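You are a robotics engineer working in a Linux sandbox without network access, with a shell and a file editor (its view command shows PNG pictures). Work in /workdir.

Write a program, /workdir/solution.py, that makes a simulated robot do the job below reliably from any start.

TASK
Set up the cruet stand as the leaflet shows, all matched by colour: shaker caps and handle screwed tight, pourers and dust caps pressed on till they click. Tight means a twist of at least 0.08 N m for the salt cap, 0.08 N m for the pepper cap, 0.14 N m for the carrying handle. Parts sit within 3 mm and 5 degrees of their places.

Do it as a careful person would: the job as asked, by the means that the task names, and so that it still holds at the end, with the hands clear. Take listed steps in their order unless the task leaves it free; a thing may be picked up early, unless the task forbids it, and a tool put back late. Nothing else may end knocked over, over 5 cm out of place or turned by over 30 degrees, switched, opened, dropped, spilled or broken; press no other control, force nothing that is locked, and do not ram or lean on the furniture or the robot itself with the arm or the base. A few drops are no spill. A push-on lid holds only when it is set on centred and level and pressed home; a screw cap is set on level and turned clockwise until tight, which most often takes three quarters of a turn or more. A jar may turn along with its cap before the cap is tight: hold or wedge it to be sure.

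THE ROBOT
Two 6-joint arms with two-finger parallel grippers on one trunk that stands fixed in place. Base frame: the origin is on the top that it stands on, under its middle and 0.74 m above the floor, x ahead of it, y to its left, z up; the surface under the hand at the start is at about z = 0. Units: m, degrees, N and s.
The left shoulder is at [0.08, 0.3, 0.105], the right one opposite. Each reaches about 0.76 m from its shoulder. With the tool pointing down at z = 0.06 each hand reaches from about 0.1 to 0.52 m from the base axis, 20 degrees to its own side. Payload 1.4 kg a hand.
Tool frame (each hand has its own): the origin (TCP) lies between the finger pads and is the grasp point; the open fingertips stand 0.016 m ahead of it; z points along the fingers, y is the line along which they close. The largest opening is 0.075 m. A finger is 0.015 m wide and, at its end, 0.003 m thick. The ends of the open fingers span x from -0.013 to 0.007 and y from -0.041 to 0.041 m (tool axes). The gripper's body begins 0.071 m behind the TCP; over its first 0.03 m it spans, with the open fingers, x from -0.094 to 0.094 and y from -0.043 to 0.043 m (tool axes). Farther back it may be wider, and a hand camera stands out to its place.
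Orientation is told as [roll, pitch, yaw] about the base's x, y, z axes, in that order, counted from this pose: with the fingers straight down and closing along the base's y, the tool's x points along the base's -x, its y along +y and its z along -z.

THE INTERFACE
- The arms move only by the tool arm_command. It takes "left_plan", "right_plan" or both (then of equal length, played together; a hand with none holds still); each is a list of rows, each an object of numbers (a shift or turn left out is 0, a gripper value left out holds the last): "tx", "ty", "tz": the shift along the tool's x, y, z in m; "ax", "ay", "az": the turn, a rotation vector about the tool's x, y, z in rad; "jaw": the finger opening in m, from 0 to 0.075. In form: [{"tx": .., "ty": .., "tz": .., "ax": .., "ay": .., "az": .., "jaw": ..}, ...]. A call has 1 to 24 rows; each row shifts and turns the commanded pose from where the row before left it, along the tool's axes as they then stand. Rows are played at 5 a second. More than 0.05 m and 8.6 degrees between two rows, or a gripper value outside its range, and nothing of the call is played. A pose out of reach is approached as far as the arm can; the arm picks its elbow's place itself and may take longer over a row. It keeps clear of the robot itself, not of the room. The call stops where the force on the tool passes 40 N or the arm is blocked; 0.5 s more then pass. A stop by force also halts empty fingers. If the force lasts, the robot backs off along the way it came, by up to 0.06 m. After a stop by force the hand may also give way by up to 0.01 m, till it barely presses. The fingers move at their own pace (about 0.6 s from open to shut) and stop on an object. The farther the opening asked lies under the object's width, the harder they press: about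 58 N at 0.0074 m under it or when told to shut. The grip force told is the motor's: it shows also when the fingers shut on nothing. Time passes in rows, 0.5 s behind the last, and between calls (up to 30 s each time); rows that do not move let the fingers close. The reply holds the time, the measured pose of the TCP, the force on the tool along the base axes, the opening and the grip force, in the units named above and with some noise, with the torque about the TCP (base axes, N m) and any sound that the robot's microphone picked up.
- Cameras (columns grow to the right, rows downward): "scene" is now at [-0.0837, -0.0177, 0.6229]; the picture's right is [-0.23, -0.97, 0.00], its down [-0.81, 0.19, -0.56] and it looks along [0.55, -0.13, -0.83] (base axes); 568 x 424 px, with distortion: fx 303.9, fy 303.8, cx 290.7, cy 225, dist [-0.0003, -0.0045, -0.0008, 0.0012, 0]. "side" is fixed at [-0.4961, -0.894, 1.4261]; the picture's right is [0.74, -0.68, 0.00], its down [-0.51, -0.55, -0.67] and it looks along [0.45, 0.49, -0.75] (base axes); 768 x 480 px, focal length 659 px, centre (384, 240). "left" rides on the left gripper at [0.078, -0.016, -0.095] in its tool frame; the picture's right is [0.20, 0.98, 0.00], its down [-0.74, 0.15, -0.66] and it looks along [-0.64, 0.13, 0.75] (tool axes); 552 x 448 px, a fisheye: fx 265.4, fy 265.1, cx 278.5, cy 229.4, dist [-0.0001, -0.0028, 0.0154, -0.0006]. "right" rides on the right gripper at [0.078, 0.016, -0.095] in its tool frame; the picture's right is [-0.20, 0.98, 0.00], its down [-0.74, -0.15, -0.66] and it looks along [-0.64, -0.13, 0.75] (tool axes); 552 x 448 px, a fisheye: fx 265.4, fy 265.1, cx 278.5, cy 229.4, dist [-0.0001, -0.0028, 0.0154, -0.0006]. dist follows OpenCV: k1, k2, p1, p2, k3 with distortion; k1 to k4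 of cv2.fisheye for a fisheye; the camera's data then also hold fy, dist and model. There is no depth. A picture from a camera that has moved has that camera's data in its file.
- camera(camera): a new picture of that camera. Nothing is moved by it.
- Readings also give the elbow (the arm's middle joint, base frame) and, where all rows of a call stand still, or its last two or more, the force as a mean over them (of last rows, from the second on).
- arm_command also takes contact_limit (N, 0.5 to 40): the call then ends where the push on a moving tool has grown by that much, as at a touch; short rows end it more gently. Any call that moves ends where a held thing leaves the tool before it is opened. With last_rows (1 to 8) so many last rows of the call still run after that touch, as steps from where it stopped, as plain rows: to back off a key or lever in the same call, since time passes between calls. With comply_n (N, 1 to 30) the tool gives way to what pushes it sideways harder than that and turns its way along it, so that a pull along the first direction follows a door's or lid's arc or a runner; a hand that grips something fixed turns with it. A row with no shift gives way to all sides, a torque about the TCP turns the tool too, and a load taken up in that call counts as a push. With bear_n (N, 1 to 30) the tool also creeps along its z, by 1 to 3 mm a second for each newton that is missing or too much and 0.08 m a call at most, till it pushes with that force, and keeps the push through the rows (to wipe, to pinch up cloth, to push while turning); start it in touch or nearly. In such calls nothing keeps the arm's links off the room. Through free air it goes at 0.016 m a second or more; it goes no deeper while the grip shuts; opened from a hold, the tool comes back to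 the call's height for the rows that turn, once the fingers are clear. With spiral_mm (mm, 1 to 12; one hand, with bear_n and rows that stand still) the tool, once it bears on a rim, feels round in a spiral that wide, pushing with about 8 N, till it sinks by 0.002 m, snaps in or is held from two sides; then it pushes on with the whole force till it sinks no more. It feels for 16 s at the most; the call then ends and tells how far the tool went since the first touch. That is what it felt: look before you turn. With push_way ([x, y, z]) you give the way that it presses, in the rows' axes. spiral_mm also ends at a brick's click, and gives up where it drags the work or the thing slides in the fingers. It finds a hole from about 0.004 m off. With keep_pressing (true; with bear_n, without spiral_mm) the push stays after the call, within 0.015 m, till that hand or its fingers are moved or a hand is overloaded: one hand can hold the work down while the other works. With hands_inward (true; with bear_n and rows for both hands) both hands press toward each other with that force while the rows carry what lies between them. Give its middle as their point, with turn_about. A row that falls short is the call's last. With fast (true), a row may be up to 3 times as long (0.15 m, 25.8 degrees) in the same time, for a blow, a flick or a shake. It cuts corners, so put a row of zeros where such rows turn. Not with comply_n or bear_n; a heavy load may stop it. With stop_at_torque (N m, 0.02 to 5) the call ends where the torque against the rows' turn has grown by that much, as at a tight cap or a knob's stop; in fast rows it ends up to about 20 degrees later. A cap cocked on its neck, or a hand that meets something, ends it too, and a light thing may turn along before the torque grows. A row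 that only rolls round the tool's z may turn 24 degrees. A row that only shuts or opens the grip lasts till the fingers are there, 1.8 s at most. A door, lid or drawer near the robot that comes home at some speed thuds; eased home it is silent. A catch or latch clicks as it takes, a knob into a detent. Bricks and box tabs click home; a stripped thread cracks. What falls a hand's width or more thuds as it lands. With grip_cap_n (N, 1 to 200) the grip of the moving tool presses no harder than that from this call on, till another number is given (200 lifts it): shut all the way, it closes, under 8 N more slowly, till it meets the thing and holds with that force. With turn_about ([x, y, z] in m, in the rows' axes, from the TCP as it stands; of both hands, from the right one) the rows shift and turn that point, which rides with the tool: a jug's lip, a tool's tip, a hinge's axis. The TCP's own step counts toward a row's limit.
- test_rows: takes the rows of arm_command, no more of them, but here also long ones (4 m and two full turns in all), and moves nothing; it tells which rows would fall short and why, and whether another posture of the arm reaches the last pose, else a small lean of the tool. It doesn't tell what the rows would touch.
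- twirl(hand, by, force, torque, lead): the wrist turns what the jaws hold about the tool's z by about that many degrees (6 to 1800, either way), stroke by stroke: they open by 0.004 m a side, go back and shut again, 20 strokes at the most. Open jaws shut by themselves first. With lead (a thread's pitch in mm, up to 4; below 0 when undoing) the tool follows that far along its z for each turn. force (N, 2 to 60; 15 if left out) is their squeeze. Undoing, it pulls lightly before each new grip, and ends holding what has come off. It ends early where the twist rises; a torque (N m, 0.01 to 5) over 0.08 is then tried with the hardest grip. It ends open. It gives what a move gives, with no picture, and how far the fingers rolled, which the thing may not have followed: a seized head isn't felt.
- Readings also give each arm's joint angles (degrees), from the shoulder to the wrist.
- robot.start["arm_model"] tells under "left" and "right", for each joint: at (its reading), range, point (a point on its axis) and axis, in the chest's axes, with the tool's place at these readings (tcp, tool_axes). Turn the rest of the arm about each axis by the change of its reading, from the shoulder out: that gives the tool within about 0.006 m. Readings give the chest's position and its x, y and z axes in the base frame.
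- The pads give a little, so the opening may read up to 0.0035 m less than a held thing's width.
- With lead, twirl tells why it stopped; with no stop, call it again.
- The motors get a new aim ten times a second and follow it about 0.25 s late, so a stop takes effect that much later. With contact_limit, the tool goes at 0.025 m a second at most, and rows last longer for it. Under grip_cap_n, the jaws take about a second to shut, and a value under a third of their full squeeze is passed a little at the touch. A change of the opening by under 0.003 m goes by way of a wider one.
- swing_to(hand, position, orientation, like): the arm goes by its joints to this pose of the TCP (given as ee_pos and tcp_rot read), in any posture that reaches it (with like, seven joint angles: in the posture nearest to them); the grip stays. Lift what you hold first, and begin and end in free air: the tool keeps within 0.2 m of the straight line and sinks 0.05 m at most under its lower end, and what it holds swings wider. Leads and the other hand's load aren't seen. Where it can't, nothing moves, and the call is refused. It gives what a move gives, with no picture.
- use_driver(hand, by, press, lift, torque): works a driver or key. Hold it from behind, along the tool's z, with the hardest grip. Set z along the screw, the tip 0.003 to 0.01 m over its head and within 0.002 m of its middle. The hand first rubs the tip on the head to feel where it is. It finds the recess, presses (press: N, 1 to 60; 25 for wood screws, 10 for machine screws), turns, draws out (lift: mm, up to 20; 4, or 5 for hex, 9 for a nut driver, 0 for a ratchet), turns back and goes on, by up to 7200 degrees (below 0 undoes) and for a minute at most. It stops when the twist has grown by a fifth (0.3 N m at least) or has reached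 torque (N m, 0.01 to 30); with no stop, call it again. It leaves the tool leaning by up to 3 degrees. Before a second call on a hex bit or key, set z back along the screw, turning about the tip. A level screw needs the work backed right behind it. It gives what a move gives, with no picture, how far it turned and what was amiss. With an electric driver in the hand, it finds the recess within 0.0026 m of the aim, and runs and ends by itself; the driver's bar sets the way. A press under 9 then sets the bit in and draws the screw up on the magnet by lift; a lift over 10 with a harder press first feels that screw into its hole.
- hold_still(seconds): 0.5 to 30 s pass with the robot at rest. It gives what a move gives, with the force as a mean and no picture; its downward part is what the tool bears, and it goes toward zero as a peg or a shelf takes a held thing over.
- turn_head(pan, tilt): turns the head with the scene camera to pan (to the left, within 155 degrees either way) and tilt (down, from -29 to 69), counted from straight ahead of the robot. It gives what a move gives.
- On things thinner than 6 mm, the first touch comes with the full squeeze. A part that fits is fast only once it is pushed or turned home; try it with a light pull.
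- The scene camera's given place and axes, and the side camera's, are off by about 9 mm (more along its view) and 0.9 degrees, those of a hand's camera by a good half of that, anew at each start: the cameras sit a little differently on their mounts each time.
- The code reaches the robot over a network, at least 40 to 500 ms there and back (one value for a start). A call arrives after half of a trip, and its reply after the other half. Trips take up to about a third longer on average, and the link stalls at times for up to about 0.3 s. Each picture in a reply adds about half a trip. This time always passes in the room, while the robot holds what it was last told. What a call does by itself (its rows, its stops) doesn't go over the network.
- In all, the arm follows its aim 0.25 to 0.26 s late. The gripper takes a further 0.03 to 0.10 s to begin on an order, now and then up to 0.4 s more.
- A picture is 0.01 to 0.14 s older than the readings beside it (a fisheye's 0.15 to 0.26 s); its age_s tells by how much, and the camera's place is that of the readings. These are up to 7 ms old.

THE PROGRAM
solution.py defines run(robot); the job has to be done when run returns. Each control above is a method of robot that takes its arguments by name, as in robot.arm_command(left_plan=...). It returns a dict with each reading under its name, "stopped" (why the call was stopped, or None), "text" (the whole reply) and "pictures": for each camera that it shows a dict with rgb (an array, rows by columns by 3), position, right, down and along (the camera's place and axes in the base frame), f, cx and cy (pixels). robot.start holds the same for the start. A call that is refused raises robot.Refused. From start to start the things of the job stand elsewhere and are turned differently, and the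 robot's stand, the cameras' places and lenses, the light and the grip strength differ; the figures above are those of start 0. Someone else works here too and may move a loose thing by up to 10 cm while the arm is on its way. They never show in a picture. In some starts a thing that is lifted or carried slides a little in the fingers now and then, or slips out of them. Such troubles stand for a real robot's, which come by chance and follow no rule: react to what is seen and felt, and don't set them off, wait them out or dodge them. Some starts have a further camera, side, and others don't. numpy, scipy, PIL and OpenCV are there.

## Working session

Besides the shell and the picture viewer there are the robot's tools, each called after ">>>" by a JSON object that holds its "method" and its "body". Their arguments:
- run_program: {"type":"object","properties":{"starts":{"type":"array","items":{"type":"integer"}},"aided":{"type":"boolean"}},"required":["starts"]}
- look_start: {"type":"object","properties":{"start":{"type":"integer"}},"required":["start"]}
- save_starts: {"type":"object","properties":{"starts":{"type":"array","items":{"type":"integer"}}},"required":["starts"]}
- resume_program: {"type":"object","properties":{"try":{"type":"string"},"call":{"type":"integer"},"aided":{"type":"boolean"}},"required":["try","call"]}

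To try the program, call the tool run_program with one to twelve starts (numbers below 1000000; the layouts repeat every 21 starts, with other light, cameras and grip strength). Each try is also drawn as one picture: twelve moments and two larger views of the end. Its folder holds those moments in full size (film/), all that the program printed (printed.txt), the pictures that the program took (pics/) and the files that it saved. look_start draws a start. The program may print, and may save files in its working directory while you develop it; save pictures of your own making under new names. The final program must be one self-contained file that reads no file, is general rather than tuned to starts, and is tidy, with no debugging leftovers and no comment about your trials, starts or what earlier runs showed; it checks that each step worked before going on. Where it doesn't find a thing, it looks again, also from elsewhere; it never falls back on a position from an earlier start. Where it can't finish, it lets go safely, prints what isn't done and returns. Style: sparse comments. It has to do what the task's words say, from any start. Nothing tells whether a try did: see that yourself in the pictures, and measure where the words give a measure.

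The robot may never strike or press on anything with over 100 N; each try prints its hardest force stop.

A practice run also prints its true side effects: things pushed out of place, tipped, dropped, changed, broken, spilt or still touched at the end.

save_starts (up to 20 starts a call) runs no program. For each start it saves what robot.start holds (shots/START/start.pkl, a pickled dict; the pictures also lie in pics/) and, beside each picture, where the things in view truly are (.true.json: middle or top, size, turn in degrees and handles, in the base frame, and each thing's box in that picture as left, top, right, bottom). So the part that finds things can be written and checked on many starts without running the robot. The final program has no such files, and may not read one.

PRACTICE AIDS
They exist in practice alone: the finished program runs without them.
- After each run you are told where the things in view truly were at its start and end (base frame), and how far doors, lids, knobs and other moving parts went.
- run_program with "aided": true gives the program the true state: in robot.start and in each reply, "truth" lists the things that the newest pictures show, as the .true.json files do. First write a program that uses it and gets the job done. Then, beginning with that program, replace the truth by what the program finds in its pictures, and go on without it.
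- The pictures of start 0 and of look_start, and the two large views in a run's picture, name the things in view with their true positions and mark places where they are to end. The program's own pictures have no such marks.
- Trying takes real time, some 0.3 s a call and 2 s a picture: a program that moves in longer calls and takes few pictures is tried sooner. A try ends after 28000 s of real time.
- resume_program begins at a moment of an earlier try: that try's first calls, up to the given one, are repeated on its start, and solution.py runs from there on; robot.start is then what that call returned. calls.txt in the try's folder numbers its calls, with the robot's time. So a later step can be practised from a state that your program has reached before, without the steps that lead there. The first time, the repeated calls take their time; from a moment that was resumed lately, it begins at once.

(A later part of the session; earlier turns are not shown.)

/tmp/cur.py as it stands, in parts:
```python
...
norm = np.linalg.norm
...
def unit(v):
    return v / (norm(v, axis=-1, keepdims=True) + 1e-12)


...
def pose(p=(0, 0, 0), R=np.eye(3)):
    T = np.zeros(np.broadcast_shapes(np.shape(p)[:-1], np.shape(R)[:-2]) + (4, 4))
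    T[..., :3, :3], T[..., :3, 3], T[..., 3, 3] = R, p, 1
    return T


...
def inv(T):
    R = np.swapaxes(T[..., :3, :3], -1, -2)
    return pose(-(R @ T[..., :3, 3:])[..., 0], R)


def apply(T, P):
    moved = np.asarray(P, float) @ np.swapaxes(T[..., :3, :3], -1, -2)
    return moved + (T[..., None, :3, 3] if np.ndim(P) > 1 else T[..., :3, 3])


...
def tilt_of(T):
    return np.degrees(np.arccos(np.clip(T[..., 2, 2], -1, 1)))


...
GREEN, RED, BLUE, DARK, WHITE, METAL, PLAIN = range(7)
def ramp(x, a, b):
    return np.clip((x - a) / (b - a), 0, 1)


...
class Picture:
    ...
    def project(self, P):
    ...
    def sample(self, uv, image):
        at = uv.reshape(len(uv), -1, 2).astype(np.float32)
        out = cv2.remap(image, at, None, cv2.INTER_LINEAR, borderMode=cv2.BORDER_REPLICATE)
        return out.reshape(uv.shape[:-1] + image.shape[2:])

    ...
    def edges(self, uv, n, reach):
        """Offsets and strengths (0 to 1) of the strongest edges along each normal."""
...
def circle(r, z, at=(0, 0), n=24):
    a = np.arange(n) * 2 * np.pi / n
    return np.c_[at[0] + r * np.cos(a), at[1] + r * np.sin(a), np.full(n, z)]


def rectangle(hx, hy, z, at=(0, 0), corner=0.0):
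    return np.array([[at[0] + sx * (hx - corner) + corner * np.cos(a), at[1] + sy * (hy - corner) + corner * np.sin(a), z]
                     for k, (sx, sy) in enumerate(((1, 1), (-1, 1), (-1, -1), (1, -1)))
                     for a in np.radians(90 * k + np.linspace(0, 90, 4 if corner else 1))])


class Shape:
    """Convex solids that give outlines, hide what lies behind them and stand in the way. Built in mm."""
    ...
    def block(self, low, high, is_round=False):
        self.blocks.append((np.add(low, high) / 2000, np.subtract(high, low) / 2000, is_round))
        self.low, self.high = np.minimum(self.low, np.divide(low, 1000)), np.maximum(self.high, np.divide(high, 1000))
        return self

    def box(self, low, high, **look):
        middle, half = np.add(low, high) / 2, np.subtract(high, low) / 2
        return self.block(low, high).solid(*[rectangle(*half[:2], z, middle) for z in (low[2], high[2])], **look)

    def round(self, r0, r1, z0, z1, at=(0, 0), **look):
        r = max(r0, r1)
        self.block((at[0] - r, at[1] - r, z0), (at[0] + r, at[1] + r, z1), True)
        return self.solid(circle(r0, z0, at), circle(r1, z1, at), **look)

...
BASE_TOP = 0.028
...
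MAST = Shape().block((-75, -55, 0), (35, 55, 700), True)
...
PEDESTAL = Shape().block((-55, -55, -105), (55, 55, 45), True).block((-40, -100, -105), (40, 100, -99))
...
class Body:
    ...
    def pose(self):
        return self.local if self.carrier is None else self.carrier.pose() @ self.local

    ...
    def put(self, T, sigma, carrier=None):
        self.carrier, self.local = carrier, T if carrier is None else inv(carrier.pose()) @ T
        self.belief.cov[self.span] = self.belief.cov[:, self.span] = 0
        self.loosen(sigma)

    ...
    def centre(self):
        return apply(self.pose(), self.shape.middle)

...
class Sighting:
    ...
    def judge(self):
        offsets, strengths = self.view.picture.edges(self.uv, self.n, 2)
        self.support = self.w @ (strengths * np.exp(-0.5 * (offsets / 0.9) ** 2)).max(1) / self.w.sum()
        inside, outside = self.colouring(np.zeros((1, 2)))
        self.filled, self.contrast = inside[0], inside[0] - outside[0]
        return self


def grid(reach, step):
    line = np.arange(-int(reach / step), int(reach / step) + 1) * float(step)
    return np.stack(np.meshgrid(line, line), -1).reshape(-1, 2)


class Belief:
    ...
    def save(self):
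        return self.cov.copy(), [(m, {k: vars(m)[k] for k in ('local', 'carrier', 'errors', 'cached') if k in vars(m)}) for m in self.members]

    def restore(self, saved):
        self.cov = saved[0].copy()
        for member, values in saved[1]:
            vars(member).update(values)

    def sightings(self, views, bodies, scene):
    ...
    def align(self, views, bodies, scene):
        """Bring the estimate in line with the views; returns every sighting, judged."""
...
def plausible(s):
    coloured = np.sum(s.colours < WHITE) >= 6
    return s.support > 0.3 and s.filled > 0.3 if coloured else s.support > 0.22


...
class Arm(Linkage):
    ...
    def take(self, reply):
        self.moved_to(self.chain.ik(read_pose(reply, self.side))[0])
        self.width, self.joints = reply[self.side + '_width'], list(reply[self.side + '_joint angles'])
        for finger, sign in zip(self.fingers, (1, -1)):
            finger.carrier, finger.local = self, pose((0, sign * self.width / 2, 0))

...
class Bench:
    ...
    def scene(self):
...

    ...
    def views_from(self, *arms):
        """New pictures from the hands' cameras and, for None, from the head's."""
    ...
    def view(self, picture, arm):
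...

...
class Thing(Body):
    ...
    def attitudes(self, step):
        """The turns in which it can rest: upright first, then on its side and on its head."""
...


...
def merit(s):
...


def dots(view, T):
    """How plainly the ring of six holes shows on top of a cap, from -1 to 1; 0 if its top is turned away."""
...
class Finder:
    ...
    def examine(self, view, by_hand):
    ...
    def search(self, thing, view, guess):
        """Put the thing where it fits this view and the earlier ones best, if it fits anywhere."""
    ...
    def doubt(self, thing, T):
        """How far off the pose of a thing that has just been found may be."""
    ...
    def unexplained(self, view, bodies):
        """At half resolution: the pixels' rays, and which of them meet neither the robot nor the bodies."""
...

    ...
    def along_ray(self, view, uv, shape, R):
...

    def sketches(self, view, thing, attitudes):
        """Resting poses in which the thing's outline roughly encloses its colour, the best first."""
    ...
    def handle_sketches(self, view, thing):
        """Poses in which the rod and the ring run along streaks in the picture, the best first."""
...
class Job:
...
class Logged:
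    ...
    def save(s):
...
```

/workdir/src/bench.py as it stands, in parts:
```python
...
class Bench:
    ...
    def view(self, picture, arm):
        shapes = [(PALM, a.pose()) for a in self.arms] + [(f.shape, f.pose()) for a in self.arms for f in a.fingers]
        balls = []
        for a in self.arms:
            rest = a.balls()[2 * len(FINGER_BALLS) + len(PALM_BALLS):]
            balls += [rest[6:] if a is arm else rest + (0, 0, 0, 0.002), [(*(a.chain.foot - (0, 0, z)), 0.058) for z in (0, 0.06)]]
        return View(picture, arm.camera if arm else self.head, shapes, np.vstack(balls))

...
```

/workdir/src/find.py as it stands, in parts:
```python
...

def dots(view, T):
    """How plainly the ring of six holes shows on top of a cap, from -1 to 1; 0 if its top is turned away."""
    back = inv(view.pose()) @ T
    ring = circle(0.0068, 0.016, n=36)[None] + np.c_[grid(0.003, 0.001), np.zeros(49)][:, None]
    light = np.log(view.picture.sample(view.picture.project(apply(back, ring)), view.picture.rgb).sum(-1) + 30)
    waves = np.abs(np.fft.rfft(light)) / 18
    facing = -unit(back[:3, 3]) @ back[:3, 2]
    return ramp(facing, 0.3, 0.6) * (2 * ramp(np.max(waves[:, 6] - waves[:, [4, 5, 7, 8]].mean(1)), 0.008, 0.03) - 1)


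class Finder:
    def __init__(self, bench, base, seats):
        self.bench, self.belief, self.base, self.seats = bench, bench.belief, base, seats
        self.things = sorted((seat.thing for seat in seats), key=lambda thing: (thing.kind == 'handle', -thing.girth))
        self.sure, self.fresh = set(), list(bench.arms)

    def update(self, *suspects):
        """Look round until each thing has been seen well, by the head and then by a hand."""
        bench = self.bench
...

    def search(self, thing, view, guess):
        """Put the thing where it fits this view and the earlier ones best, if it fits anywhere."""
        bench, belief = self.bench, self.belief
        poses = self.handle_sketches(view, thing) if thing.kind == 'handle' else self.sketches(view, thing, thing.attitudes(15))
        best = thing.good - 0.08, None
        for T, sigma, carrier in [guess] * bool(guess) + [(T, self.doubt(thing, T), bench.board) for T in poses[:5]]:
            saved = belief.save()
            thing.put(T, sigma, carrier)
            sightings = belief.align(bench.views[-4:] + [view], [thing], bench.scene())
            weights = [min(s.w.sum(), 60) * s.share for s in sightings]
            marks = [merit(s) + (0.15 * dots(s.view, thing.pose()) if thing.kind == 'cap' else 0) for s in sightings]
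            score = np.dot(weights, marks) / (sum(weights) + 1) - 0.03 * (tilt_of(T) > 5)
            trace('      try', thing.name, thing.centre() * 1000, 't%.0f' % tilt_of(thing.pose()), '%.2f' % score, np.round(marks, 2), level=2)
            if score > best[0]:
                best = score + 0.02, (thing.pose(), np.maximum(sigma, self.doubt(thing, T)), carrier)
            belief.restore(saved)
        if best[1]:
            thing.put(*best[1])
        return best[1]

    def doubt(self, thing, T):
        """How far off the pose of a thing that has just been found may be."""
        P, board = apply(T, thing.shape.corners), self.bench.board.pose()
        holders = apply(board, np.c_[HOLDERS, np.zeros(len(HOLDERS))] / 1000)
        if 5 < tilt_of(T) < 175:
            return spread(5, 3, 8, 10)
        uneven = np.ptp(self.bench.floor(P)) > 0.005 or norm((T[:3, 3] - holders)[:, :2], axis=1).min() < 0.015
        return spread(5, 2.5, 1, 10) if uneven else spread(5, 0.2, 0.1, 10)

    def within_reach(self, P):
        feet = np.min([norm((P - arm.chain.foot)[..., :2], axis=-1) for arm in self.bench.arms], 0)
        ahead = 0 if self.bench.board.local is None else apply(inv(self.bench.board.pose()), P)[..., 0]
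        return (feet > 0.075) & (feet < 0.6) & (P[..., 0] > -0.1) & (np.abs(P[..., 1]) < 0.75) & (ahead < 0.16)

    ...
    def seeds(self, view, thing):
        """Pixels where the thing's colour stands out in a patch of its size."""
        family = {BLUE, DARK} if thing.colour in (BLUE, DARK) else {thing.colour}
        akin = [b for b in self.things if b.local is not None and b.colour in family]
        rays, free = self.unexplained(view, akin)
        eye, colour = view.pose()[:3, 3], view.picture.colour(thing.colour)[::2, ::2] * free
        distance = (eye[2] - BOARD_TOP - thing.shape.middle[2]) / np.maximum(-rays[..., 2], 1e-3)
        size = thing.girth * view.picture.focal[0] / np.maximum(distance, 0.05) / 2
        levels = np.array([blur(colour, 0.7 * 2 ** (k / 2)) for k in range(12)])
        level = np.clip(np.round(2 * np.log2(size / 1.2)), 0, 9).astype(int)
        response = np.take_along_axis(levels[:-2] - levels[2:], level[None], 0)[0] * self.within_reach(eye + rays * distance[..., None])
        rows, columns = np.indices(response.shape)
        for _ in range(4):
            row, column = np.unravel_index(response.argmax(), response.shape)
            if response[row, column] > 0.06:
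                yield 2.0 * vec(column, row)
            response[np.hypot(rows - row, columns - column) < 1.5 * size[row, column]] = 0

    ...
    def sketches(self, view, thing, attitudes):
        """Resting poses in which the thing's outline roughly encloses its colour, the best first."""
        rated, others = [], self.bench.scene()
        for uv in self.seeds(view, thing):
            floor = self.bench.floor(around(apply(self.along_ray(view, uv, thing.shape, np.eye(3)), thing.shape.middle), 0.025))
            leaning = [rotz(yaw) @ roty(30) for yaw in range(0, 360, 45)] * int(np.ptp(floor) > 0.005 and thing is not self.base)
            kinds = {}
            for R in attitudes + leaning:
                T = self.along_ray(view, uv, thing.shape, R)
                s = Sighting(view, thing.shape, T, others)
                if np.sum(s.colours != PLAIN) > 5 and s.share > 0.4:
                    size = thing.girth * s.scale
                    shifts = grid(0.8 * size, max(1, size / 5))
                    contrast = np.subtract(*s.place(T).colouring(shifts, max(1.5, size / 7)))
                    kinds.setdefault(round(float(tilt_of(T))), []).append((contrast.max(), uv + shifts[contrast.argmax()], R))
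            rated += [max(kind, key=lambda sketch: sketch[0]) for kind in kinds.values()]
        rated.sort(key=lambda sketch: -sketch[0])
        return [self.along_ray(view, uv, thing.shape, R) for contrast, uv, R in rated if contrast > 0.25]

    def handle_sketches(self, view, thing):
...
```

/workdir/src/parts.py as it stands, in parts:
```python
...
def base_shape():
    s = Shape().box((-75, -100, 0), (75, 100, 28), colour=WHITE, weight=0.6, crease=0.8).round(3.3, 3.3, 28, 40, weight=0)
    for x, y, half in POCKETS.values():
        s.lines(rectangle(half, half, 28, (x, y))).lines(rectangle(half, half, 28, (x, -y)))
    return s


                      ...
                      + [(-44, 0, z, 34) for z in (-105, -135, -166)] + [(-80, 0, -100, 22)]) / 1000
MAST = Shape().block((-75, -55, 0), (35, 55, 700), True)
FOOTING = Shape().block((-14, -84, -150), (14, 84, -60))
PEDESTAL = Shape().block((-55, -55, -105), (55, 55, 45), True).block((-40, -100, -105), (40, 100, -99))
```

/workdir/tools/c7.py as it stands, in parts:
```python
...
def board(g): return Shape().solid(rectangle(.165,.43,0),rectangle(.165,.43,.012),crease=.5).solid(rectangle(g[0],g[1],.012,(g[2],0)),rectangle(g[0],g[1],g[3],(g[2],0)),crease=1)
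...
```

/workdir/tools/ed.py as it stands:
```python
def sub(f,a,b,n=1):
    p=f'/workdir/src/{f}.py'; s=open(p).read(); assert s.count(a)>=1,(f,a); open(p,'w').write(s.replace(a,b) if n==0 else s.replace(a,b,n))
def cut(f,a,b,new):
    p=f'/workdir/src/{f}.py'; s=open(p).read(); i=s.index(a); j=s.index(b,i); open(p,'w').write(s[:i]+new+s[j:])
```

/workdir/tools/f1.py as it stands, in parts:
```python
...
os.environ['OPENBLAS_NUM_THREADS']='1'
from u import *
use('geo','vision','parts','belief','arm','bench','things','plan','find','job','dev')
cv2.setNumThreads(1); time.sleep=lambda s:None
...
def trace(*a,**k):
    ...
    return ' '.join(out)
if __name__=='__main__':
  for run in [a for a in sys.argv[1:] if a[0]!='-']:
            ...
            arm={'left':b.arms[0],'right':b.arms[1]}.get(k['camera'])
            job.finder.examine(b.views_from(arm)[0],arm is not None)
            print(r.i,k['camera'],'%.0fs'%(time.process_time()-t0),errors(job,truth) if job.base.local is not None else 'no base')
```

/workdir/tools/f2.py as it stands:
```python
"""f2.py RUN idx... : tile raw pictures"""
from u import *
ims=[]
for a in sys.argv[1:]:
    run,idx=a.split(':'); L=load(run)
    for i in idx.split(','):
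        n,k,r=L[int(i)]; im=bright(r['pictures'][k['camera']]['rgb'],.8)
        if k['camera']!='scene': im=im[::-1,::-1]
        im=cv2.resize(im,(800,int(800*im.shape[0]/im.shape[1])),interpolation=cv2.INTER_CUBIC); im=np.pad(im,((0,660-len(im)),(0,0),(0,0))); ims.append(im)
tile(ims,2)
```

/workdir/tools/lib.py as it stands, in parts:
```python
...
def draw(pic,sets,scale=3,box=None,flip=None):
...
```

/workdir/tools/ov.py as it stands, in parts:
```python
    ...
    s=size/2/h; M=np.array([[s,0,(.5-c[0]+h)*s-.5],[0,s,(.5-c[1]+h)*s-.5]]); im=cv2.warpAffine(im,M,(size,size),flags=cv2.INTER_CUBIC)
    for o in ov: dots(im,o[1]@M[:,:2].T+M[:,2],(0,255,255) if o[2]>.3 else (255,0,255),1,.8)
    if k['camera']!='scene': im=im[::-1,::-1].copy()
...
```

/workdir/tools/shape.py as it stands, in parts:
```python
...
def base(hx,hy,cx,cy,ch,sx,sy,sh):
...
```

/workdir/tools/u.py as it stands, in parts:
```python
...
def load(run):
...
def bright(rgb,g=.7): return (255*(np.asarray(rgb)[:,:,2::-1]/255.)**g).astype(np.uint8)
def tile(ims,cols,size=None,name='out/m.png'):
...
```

```bash
cd /workdir/tools; python3 - <<'E'
import re
s=open('f1.py').read()
s=s.replace("""            job.finder.examine(b.views_from(arm)[0],arm is not None)
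""","""            view=b.views_from(arm)[0]; job.finder.examine(view,arm is not None)
            if r.i in SHOW: ims.append(overlay(job,view,rep['pictures'][k['camera']]['rgb'],arm))
""").replace("if __name__=='__main__':","""SHOW=[int(x) for a in sys.argv if a.startswith('-s') for x in a[2:].split(',')]; ims=[]
def overlay(job,view,rgb,arm,S=1.6):
    im=cv2.resize(bright(rgb,.8),None,fx=S,fy=S,interpolation=cv2.INTER_CUBIC); b=job.bench
    for s in b.belief.sightings([view],b.scene(),b.scene()): dots(im,s.uv,(0,255,255) if plausible(s.judge()) else (255,0,255),S,.8)
    if arm: im=im[::-1,::-1]
    return np.pad(im,((0,int(450*S)-len(im)),(0,int(570*S)-im.shape[1]),(0,0)))
if __name__=='__main__':""")
s=s.replace("from u import *","from u import *\ndraw=dots").replace("dots(im,","draw(im,")
s+="  if ims: tile(ims,2)\n"
open('f1.py','w').write(s)
E
python3 f1.py -vbase -s11,13 017_start23
```

```text
== 017_start23
base 0.690385309583507
11 scene 6s oct:15 vct:13 ssr:17 psr:16/t86 opr:17 vpr:15 scp:17/t180 pcp:17 odcp:19 vdcp:16 che:729/t-93
13 left 11s oct*13 vct:15 ssr*16 psr*16 opr*14 vpr*16 scp*275 pcp*17 odcp:17 vdcp:16 che:730/t-93
15 left 12s oct*14 vct:15 ssr*15 psr*16 opr*15 vpr*16 scp*275 pcp*16 odcp*17 vdcp:16 che:730/t-93
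18 right 13s oct*15 vct*16 ssr*16 psr*16 opr*15 vpr*15 scp*276 pcp*17 odcp*17 vdcp:16 che:730/t-93
20 right 14s oct*15 vct*16 ssr*16 psr*16 opr*15 vpr*15 scp*274 pcp*16 odcp*18 vdcp:15 che:731/t-93
22 right 15s oct*15 vct*16 ssr*16 psr*16 opr*15 vpr*16 scp*273 pcp*17 odcp*18 vdcp:16 che:730/t-93
25 right 16s oct*15 vct*16 ssr*16 psr*16 opr*15 vpr*16 scp*273 pcp*17 odcp*18 vdcp:16 che:730/t-93
28 scene 17s oct*15 vct*16 ssr*16 psr*16 opr*15 vpr*16 scp*273 pcp*17 odcp*18 vdcp:17 che:731/t-93
```

View /workdir/out/m.png

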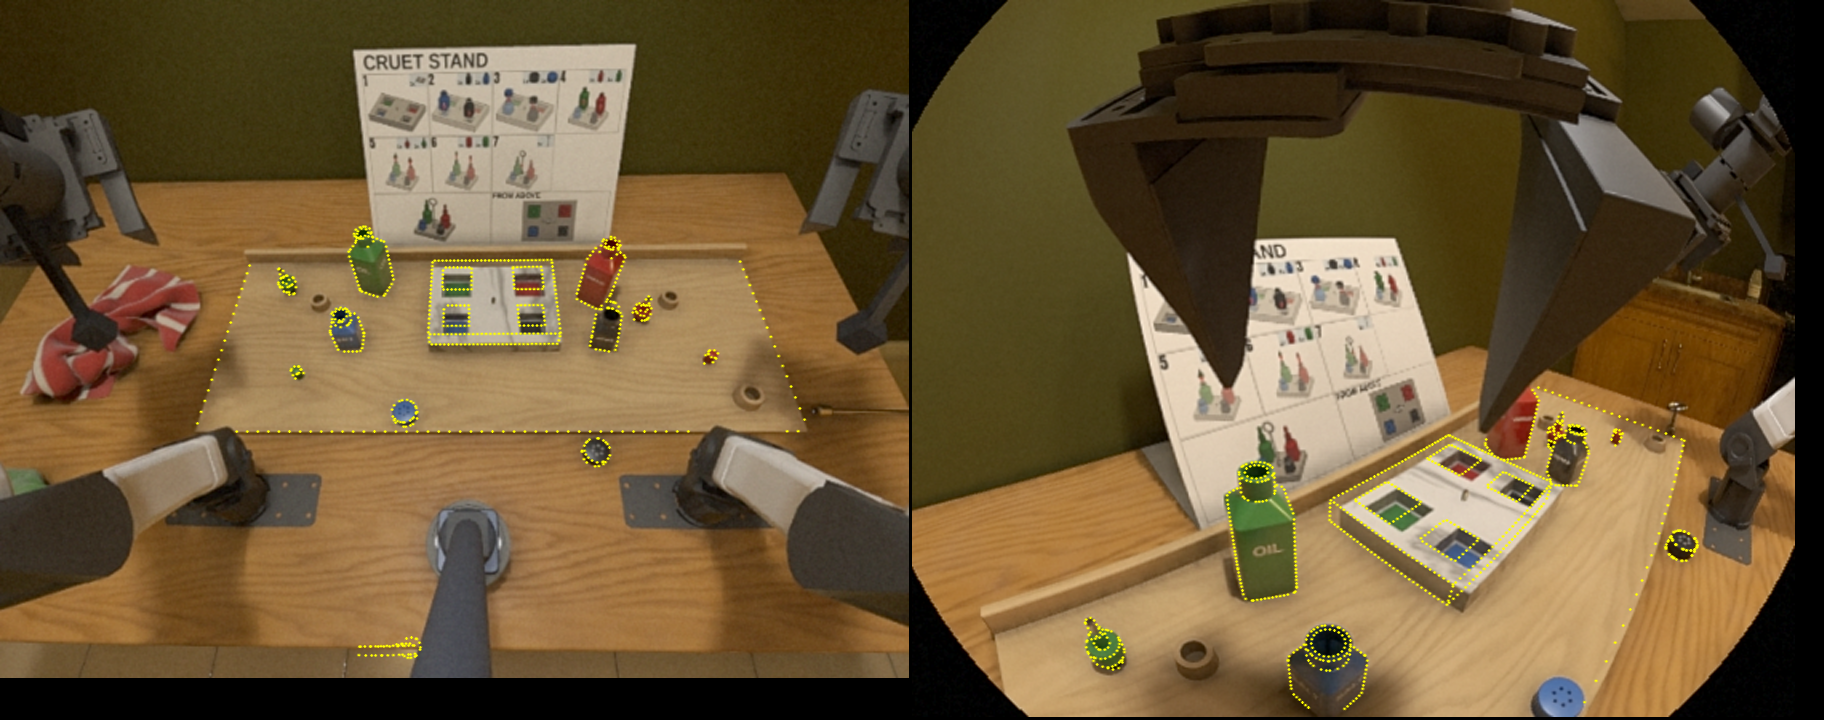

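```bash
cd /workdir/tools; cat > /tmp/e.py <<'E'
from ed import *
sub('parts',"""    s = Shape().box((-75, -100, 0), (75, 100, 28), colour=WHITE, weight=0.6, crease=0.8).round(3.3, 3.3, 28, 40, weight=0)
""","""    s = Shape().box((-75, -100, 0), (75, 100, 28), weight=0.6, crease=0.8).round(3.3, 3.3, 28, 40, weight=0)
    s.edges[(s.edges[:, 2] == BASE_TOP) & (s.edges[:, 5] == BASE_TOP), 14] = WHITE
""")
sub('parts',"""MAST = Shape().block((-75, -55, 0), (35, 55, 700), True)""","""MAST = Shape().block((-75, -55, 0), (35, 55, 700), True).round(55, 50, 0, 40, weight=0).round(27, 27, 40, 560, weight=0)""")
sub('parts',""".block((-40, -100, -105), (40, 100, -99))""",""".box((-42, -105, -105), (42, 105, -99), weight=0)""")
sub('bench',"""for a in self.arms for f in a.fingers]
        balls = []""","""for a in self.arms for f in a.fingers]
        shapes += [(MAST, np.eye(4))] + [(PEDESTAL, pose(a.chain.foot)) for a in self.arms]
        balls = []""")
E
python3 /tmp/e.py; cat > f3.py <<'E'
from f1 import *
ims=[]
for run in sys.argv[1:]:
    L=load(run)
    class Rp:
        start=L[0][2]; i=0
        def camera(s,camera): return L[s.i][2] if s.i else L[1+(camera=='right')][2]
    r=Rp(); job=Job(r); b=job.bench; r.i=11
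    [a.take(L[9][2]) for a in b.arms]
    v=b.views_from(None)[0]; b.board.local=None
    free=job.finder.unexplained(v,[])[1]
    im=bright(L[11][2]['pictures']['scene']['rgb']); m=cv2.resize(free,im.shape[1::-1])>.5; im[~m,0]=255; ims.append(im)
tile(ims,2,(800,597))
E
python3 f3.py 017_start34 017_start23
```

```text
Traceback (most recent call last):
  File "/tmp/e.py", line 1, in <module>
    from ed import *
ModuleNotFoundError: No module named 'ed'
```

View /workdir/out/m.png

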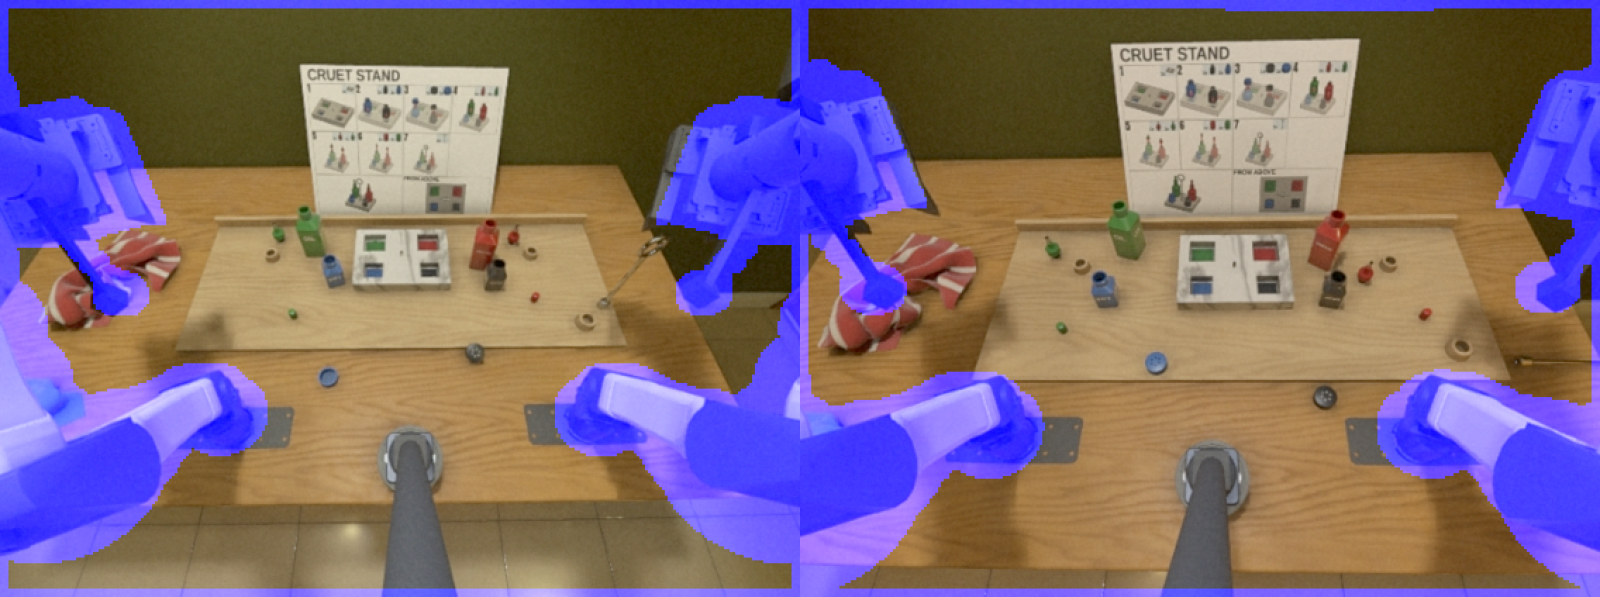

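```bash
cd /workdir/tools; cat > e <<'E'
#!/bin/sh
cd /workdir/tools; { echo "from ed import *"; cat; } | python3 -
E
chmod +x e; ./e < /tmp/e.py; python3 f3.py 017_start34 017_start23
```

```text
(no output)
```

View /workdir/out/m.png

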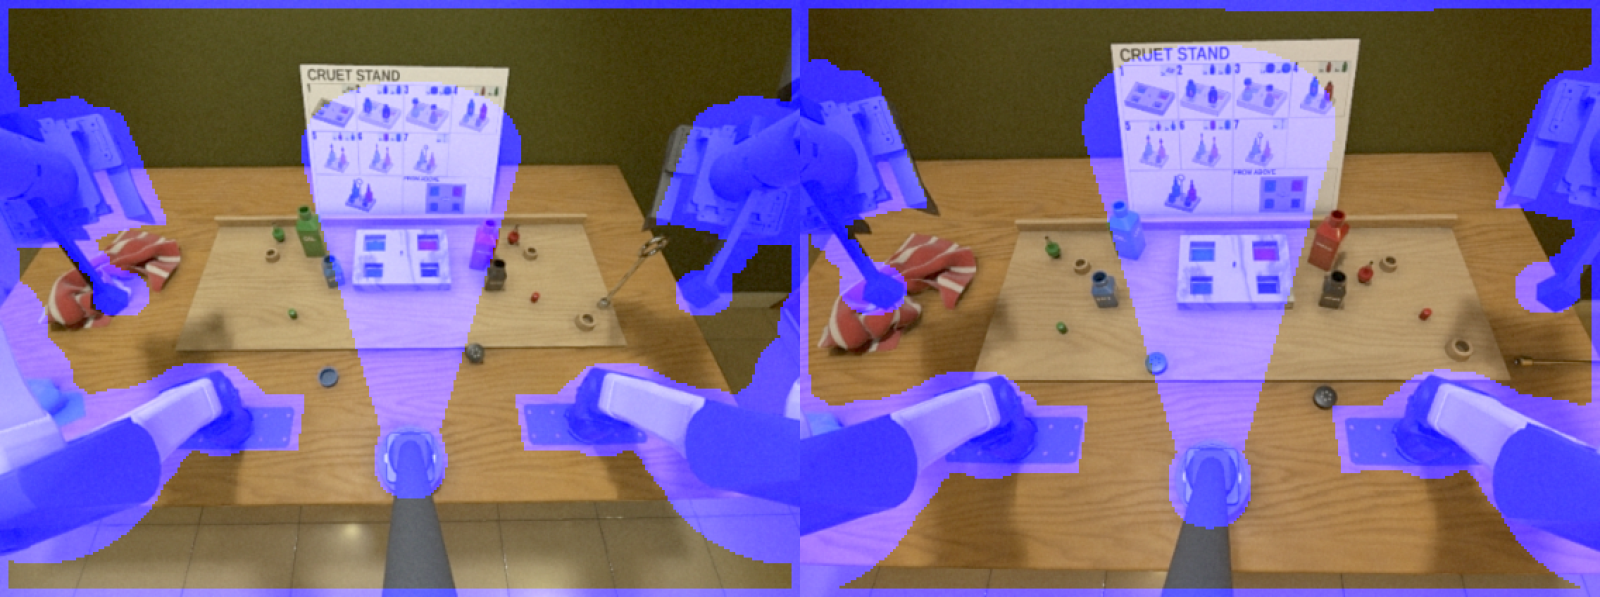

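```bash
cd /workdir/tools; ./e <<'E'
sub('parts',""".round(55, 50, 0, 40, weight=0).round(27, 27, 40, 560, weight=0)""",""".round(55, 50, 0, 40, weight=0)""")
cut('find','def dots(','class Finder','''def uprightness(view, thing, T):
    """From -1 to 1, whether the end of a cap that faces the camera looks as it should: its top has six holes, a dust cap's is smooth."""
    back = inv(view.pose()) @ T
    facing, scale = -unit(back[:3, 3]) @ back[:3, 2], view.picture.focal[0] / norm(back[:3, 3])
    z, shifts = thing.shape.high[2] * (facing > 0), np.c_[grid(1, 0.5), np.zeros(25)][:, None] / scale

    def light(radius):
        return np.log(view.picture.sample(view.picture.project(apply(back, circle(radius, z, n=36) + shifts)), view.picture.rgb).sum(-1) + 30)

    if thing.kind == 'cap':
        waves = np.abs(np.fft.rfft(light(0.0068))) / 18
        value = np.max(waves[:, 6] - waves[:, [4, 5, 7, 8]].mean(1))
        top = ramp(value, 0.008, 0.03)
    else:
        value = np.max(light(0.0053).mean(1) - light(0.0015).mean(1))
        top = ramp(value, 0.35, 0.15)
    trace('        end', thing.name, 'facing %.2f scale %.0f value %.3f' % (facing, scale, value), level=3)
    return np.sign(facing) * ramp(abs(facing), 0.3, 0.6) * ramp(scale, 300, 1000) * (2 * top - 1)


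''')
cut('find','    def search(','    def doubt(','''    def search(self, thing, view, guess):
        """Put the thing where it fits this view and the earlier ones best, if it fits anywhere."""
        bench, belief = self.bench, self.belief
        poses = self.handle_sketches(view, thing) if thing.kind == 'handle' else self.sketches(view, thing, thing.attitudes(15))
        best = thing.good - 0.1, None
        for T, sigma, carrier in [guess] * bool(guess) + [(T, self.doubt(thing, T), bench.board) for T in poses[:6]]:
            if 1 - self.rarity(thing, T) < best[0] + 0.1:
                continue
            saved = belief.save()
            thing.put(T, sigma, carrier)
            sightings = belief.align(bench.views[-4:] + [view], [thing], bench.scene())
            weights = [np.sqrt(min(s.w.sum(), 60)) * s.share for s in sightings]
            marks = [merit(s) + (0.15 * uprightness(s.view, thing, thing.pose()) if 'cap' in thing.kind else 0) for s in sightings]
            score = np.dot(weights, marks) / (sum(weights) + 0.2) - self.rarity(thing, thing.pose())
            trace('      try', thing.name, thing.centre() * 1000, 't%.0f' % tilt_of(thing.pose()), '%.2f' % score, np.round(marks, 2), level=2)
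            if score > best[0]:
                best = score + 0.01, (thing.pose(), np.maximum(sigma, self.doubt(thing, T)), carrier)
            belief.restore(saved)
        if best[1]:
            thing.put(*best[1])
        return best[1]

    def rarity(self, thing, T):
        """How much better than any other a pose must fit: things mostly stand upright, on or beside the board."""
        off = np.abs(apply(inv(self.bench.board.pose()) @ T, thing.shape.middle)[:2]) - (0.2, 0.46)
        fallen = {'cap': (0, 0.03, 0.12, 0.12, 0.02), 'handle': (0, 0, 0.02, 0, 0)}.get(thing.kind, (0, 0.12, 0.12, 0.12, 0.08))
        return np.interp(tilt_of(T), (0, 20, 70, 130, 170), fallen) + 0.8 * norm(np.maximum(off, 0)) * (thing.kind != 'handle')

''')
sub('find',"(P[..., 0] > -0.1) &","(P[..., 0] > -0.02) &")
sub('find',"""        rays, free = self.unexplained(view, akin)
""","""        rays, free = self.unexplained(view, akin)
        for seat in self.seats if self.base.local is not None and thing is not self.base else ():
            if seat.host is self.base and (seat.thing.colour in family or DARK in family and not seat.pitch):
                mouth = apply(inv(view.pose()) @ seat.pose(), rectangle(0.026, 0.026, seat.depth))
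                cv2.fillConvexPoly(free, (view.picture.project(mouth) / 2).astype(np.int32), 0)
""")
sub('find',"""            rated += [max(kind, key=lambda sketch: sketch[0]) for kind in kinds.values()]
        rated.sort(key=lambda sketch: -sketch[0])
        return [self.along_ray(view, uv, thing.shape, R) for contrast, uv, R in rated if contrast > 0.25]
""","""            for contrast, at, R in [max(kind, key=lambda sketch: sketch[0]) for kind in kinds.values()]:
                T = self.along_ray(view, at, thing.shape, R)
                rated.append((contrast - (thing is not self.base and 2 * self.rarity(thing, T)), T))
        return [T for contrast, T in sorted(rated, key=lambda sketch: -sketch[0]) if contrast > 0.15]
""")
E
time python3 f1.py 017_start34 017_start23 017_start25
```

```text
== 017_start34
11 scene 5s oct:1 vct:2 ssr:0 psr:2 opr:2 vpr:2 scp:2 pcp:6/t155 odcp:2 vdcp:3 che:458/t93
13 left 7s oct*2 vct:2 ssr*1 psr:2 opr*2 vpr:3 scp:2 pcp:6/t155 odcp:3 vdcp:2 che:460/t96
15 left 7s oct*2 vct:2 ssr*1 psr:2 opr*2 vpr:3 scp:2 pcp:6/t155 odcp*2 vdcp:2 che:461/t97
18 right 10s oct*2 vct*1 ssr*1 psr:1 opr*2 vpr*1 scp:2 pcp*3 odcp*3 vdcp*2 che:469/t102
20 right 11s oct*2 vct*1 ssr*1 psr*0 opr*2 vpr*2 scp:2 pcp*4 odcp*3 vdcp*2 che:469/t102
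22 right 11s oct*2 vct*1 ssr*1 psr*1 opr*2 vpr*2 scp:2 pcp*4 odcp*3 vdcp*2 che:469/t102
25 right 11s oct*2 vct*1 ssr*1 psr*1 opr*2 vpr*2 scp:2 pcp*4 odcp*3 vdcp*2 che:469/t102
28 scene 12s oct*2 vct*1 ssr*1 psr*1 opr*1 vpr*2 scp:3 pcp*3 odcp*2 vdcp*3 che:469/t102
== 017_start23
11 scene 4s oct:1 vct:1 ssr:2 psr:2 opr:0 vpr:1 scp:1 pcp:1 odcp:1 vdcp:2 che:582
13 left 8s oct*3 vct:2 ssr:1 psr*2 opr*3 vpr*1 scp*1 pcp*3 odcp:2 vdcp:2 che:576
15 left 9s oct*2 vct:1 ssr*2 psr*2 opr*3 vpr*1 scp*1 pcp*3 odcp*3 vdcp:2 che:576
18 right 10s oct*2 vct*1 ssr*2 psr*1 opr*3 vpr*1 scp*1 pcp*2 odcp*3 vdcp:2 che:576
20 right 11s oct*2 vct*0 ssr*1 psr*0 opr*3 vpr*0 scp*1 pcp*2 odcp*3 vdcp:1 che:576
22 right 11s oct*2 vct*1 ssr*1 psr*0 opr*3 vpr*1 scp*2 pcp*2 odcp*2 vdcp:2 che:576
25 right 12s oct*2 vct*1 ssr*1 psr*0 opr*3 vpr*1 scp*2 pcp*2 odcp*3 vdcp:2 che:576
28 scene 12s oct*2 vct*1 ssr*1 psr*1 opr*3 vpr*1 scp*2 pcp*2 odcp*2 vdcp:2 che:576
== 017_start25
11 scene 5s oct:2 vct:2 ssr:1 psr:2 opr:1 vpr:1 scp:1 pcp:5/t-37 odcp:2 vdcp:2 che:636
13 left 9s oct*2 vct*2 ssr:1 psr*3 opr*1 vpr*2 scp*2 pcp:5/t-36 odcp:2 vdcp:2 che:638
15 left 11s oct*2 vct*2 ssr*0 psr*3 opr*1 vpr*2 scp*2 pcp:5/t-36 odcp:2 vdcp:2 che:--
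18 right 13s oct*1 vct*2 ssr*0 psr*1 opr*1 vpr*2 scp*2 pcp:5/t-36 odcp:2 vdcp:2 che*3
20 right 14s oct*1 vct*2 ssr*1 psr*1 opr*1 vpr*1 scp*2 pcp*3/t-35 odcp:2 vdcp:3 che*3
22 right 15s oct*1 vct*2 ssr*1 psr*2 opr*1 vpr*2 scp*2 pcp*3/t-35 odcp:2 vdcp:2 che*3
25 right 15s oct*1 vct*2 ssr*1 psr*1 opr*1 vpr*2 scp*2 pcp*3/t-35 odcp:2 vdcp*2 che*3
28 scene 15s oct*1 vct*2 ssr*1 psr*2 opr*1 vpr*2 scp*1 pcp*3/t-35 odcp:2 vdcp*2 che*3
real	0m45.525s
user	0m44.608s
sys	0m0.873s
```

```bash
cd /workdir/tools; python3 f1.py -vhandle -s11,28 017_start34 017_start23 | cut -c1-120 | grep -v oct | head -40;
```

```text
== 017_start34
      handle [0.78, 0.77, 0.76, 0.75, 0.75]
      try carrying handle [ 525. -179.  113.] t1 0.50 [0.52]
      try carrying handle [504.   5.  17.] t92 0.60 [0.69]
      try carrying handle [503. -27.  17.] t92 0.58 [0.65]
      try carrying handle [486.  11.  40.] t97 0.45 [0.48]
      try carrying handle [203. -54.  -4.] t97 0.55 [0.6]
      try carrying handle [487. -15.  40.] t96 0.52 [0.56]
== 017_start23
      handle [0.77, 0.75, 0.75, 0.74, 0.74]
      try carrying handle [374. 552.   5.] t94 0.33 [0.35]
      try carrying handle [436.   2.  42.] t94 0.35 [0.37]
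      try carrying handle [334. 556.  10.] t91 0.35 [0.37]
      try carrying handle [457. -73.  49.] t91 0.40 [0.42]
      try carrying handle [ 434. -101.   43.] t93 0.37 [0.4]
      try carrying handle [457. -74.  16.] t94 0.45 [0.53]
```

View /workdir/out/m.png

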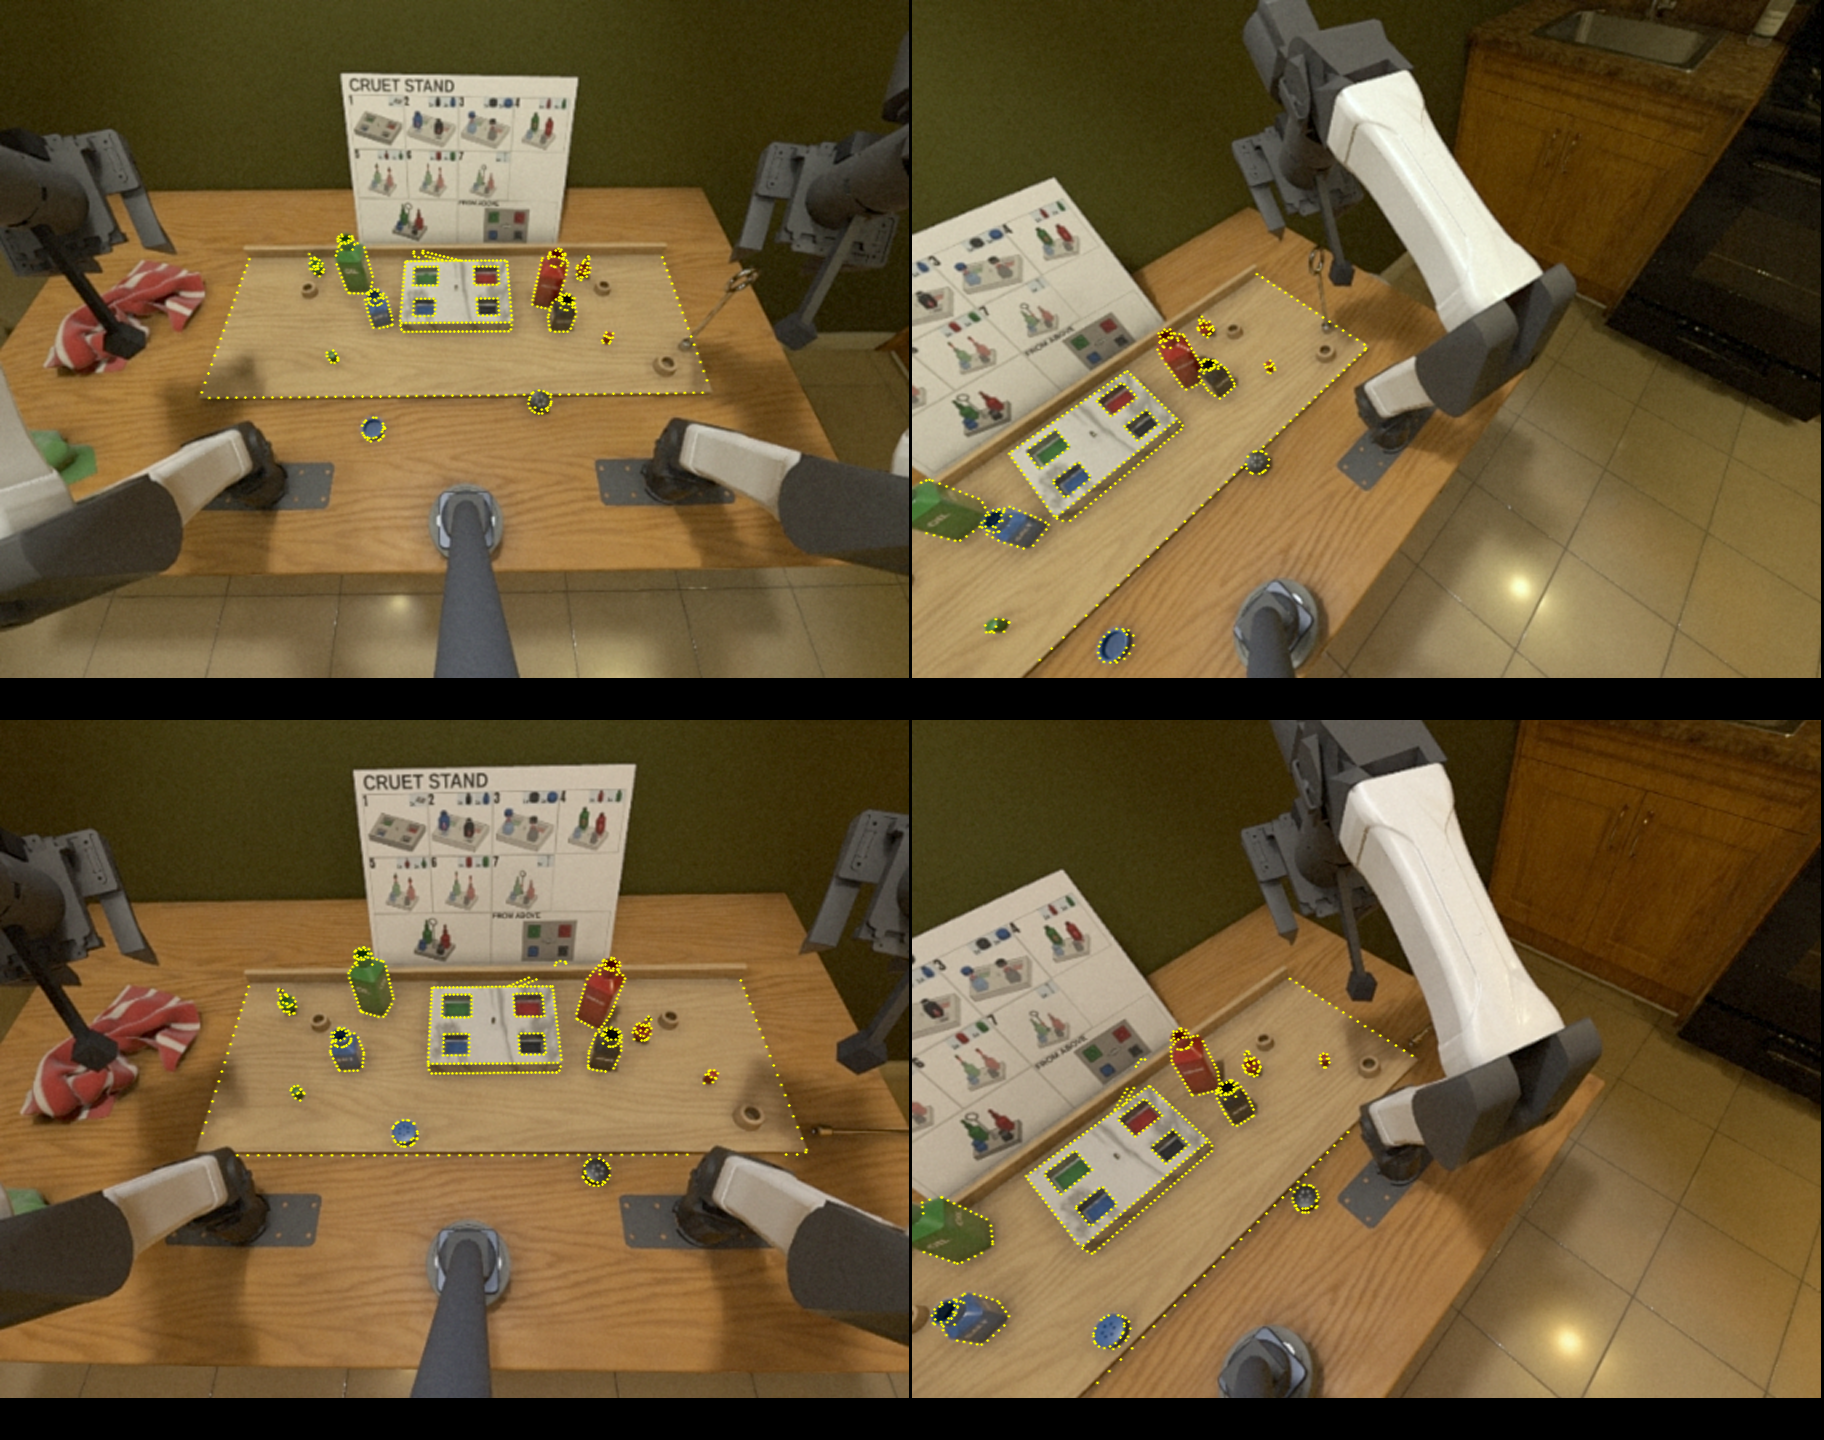

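```bash
cd /workdir/tools; python3 f2.py 017_start23:22,25 014_start6:22,25 2>&1 | tail -3; python3 - <<'E'
from u import *
for r in ('014_start6','017_start23','017_start32'):
    try: L=load(r)
    except Exception as e: print(r,e); continue
    print(r,[(i,k.get('camera') or n[:5]) for i,(n,k,_) in enumerate(L[:36]) if n in('camera','turn_head')])
E
ls ../runs/017_start32 ../runs/017_start27
```

```text
    n,k,r=L[int(i)]; im=bright(r['pictures'][k['camera']]['rgb'],.8)
                                             ~^^^^^^^^^^
KeyError: 'camera'
014_start6 [(1, 'left'), (2, 'right'), (9, 'turn_'), (10, 'scene'), (11, 'scene'), (13, 'left'), (15, 'left'), (18, 'right'), (20, 'right'), (21, 'turn_'), (23, 'right'), (24, 'scene'), (26, 'right'), (27, 'scene'), (29, 'right'), (30, 'scene'), (31, 'turn_'), (34, 'left'), (35, 'scene')]
017_start23 [(1, 'left'), (2, 'right'), (9, 'turn_'), (10, 'scene'), (11, 'scene'), (13, 'left'), (15, 'left'), (18, 'right'), (20, 'right'), (22, 'right'), (24, 'right'), (25, 'right'), (27, 'turn_'), (28, 'scene'), (29, 'turn_'), (31, 'left'), (32, 'scene'), (35, 'left')]
017_start32 list index out of range
../runs/017_start27:
pics
printed.txt
solution.py
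trace.txt

../runs/017_start32:
pics
printed.txt
solution.py
trace.txt
```

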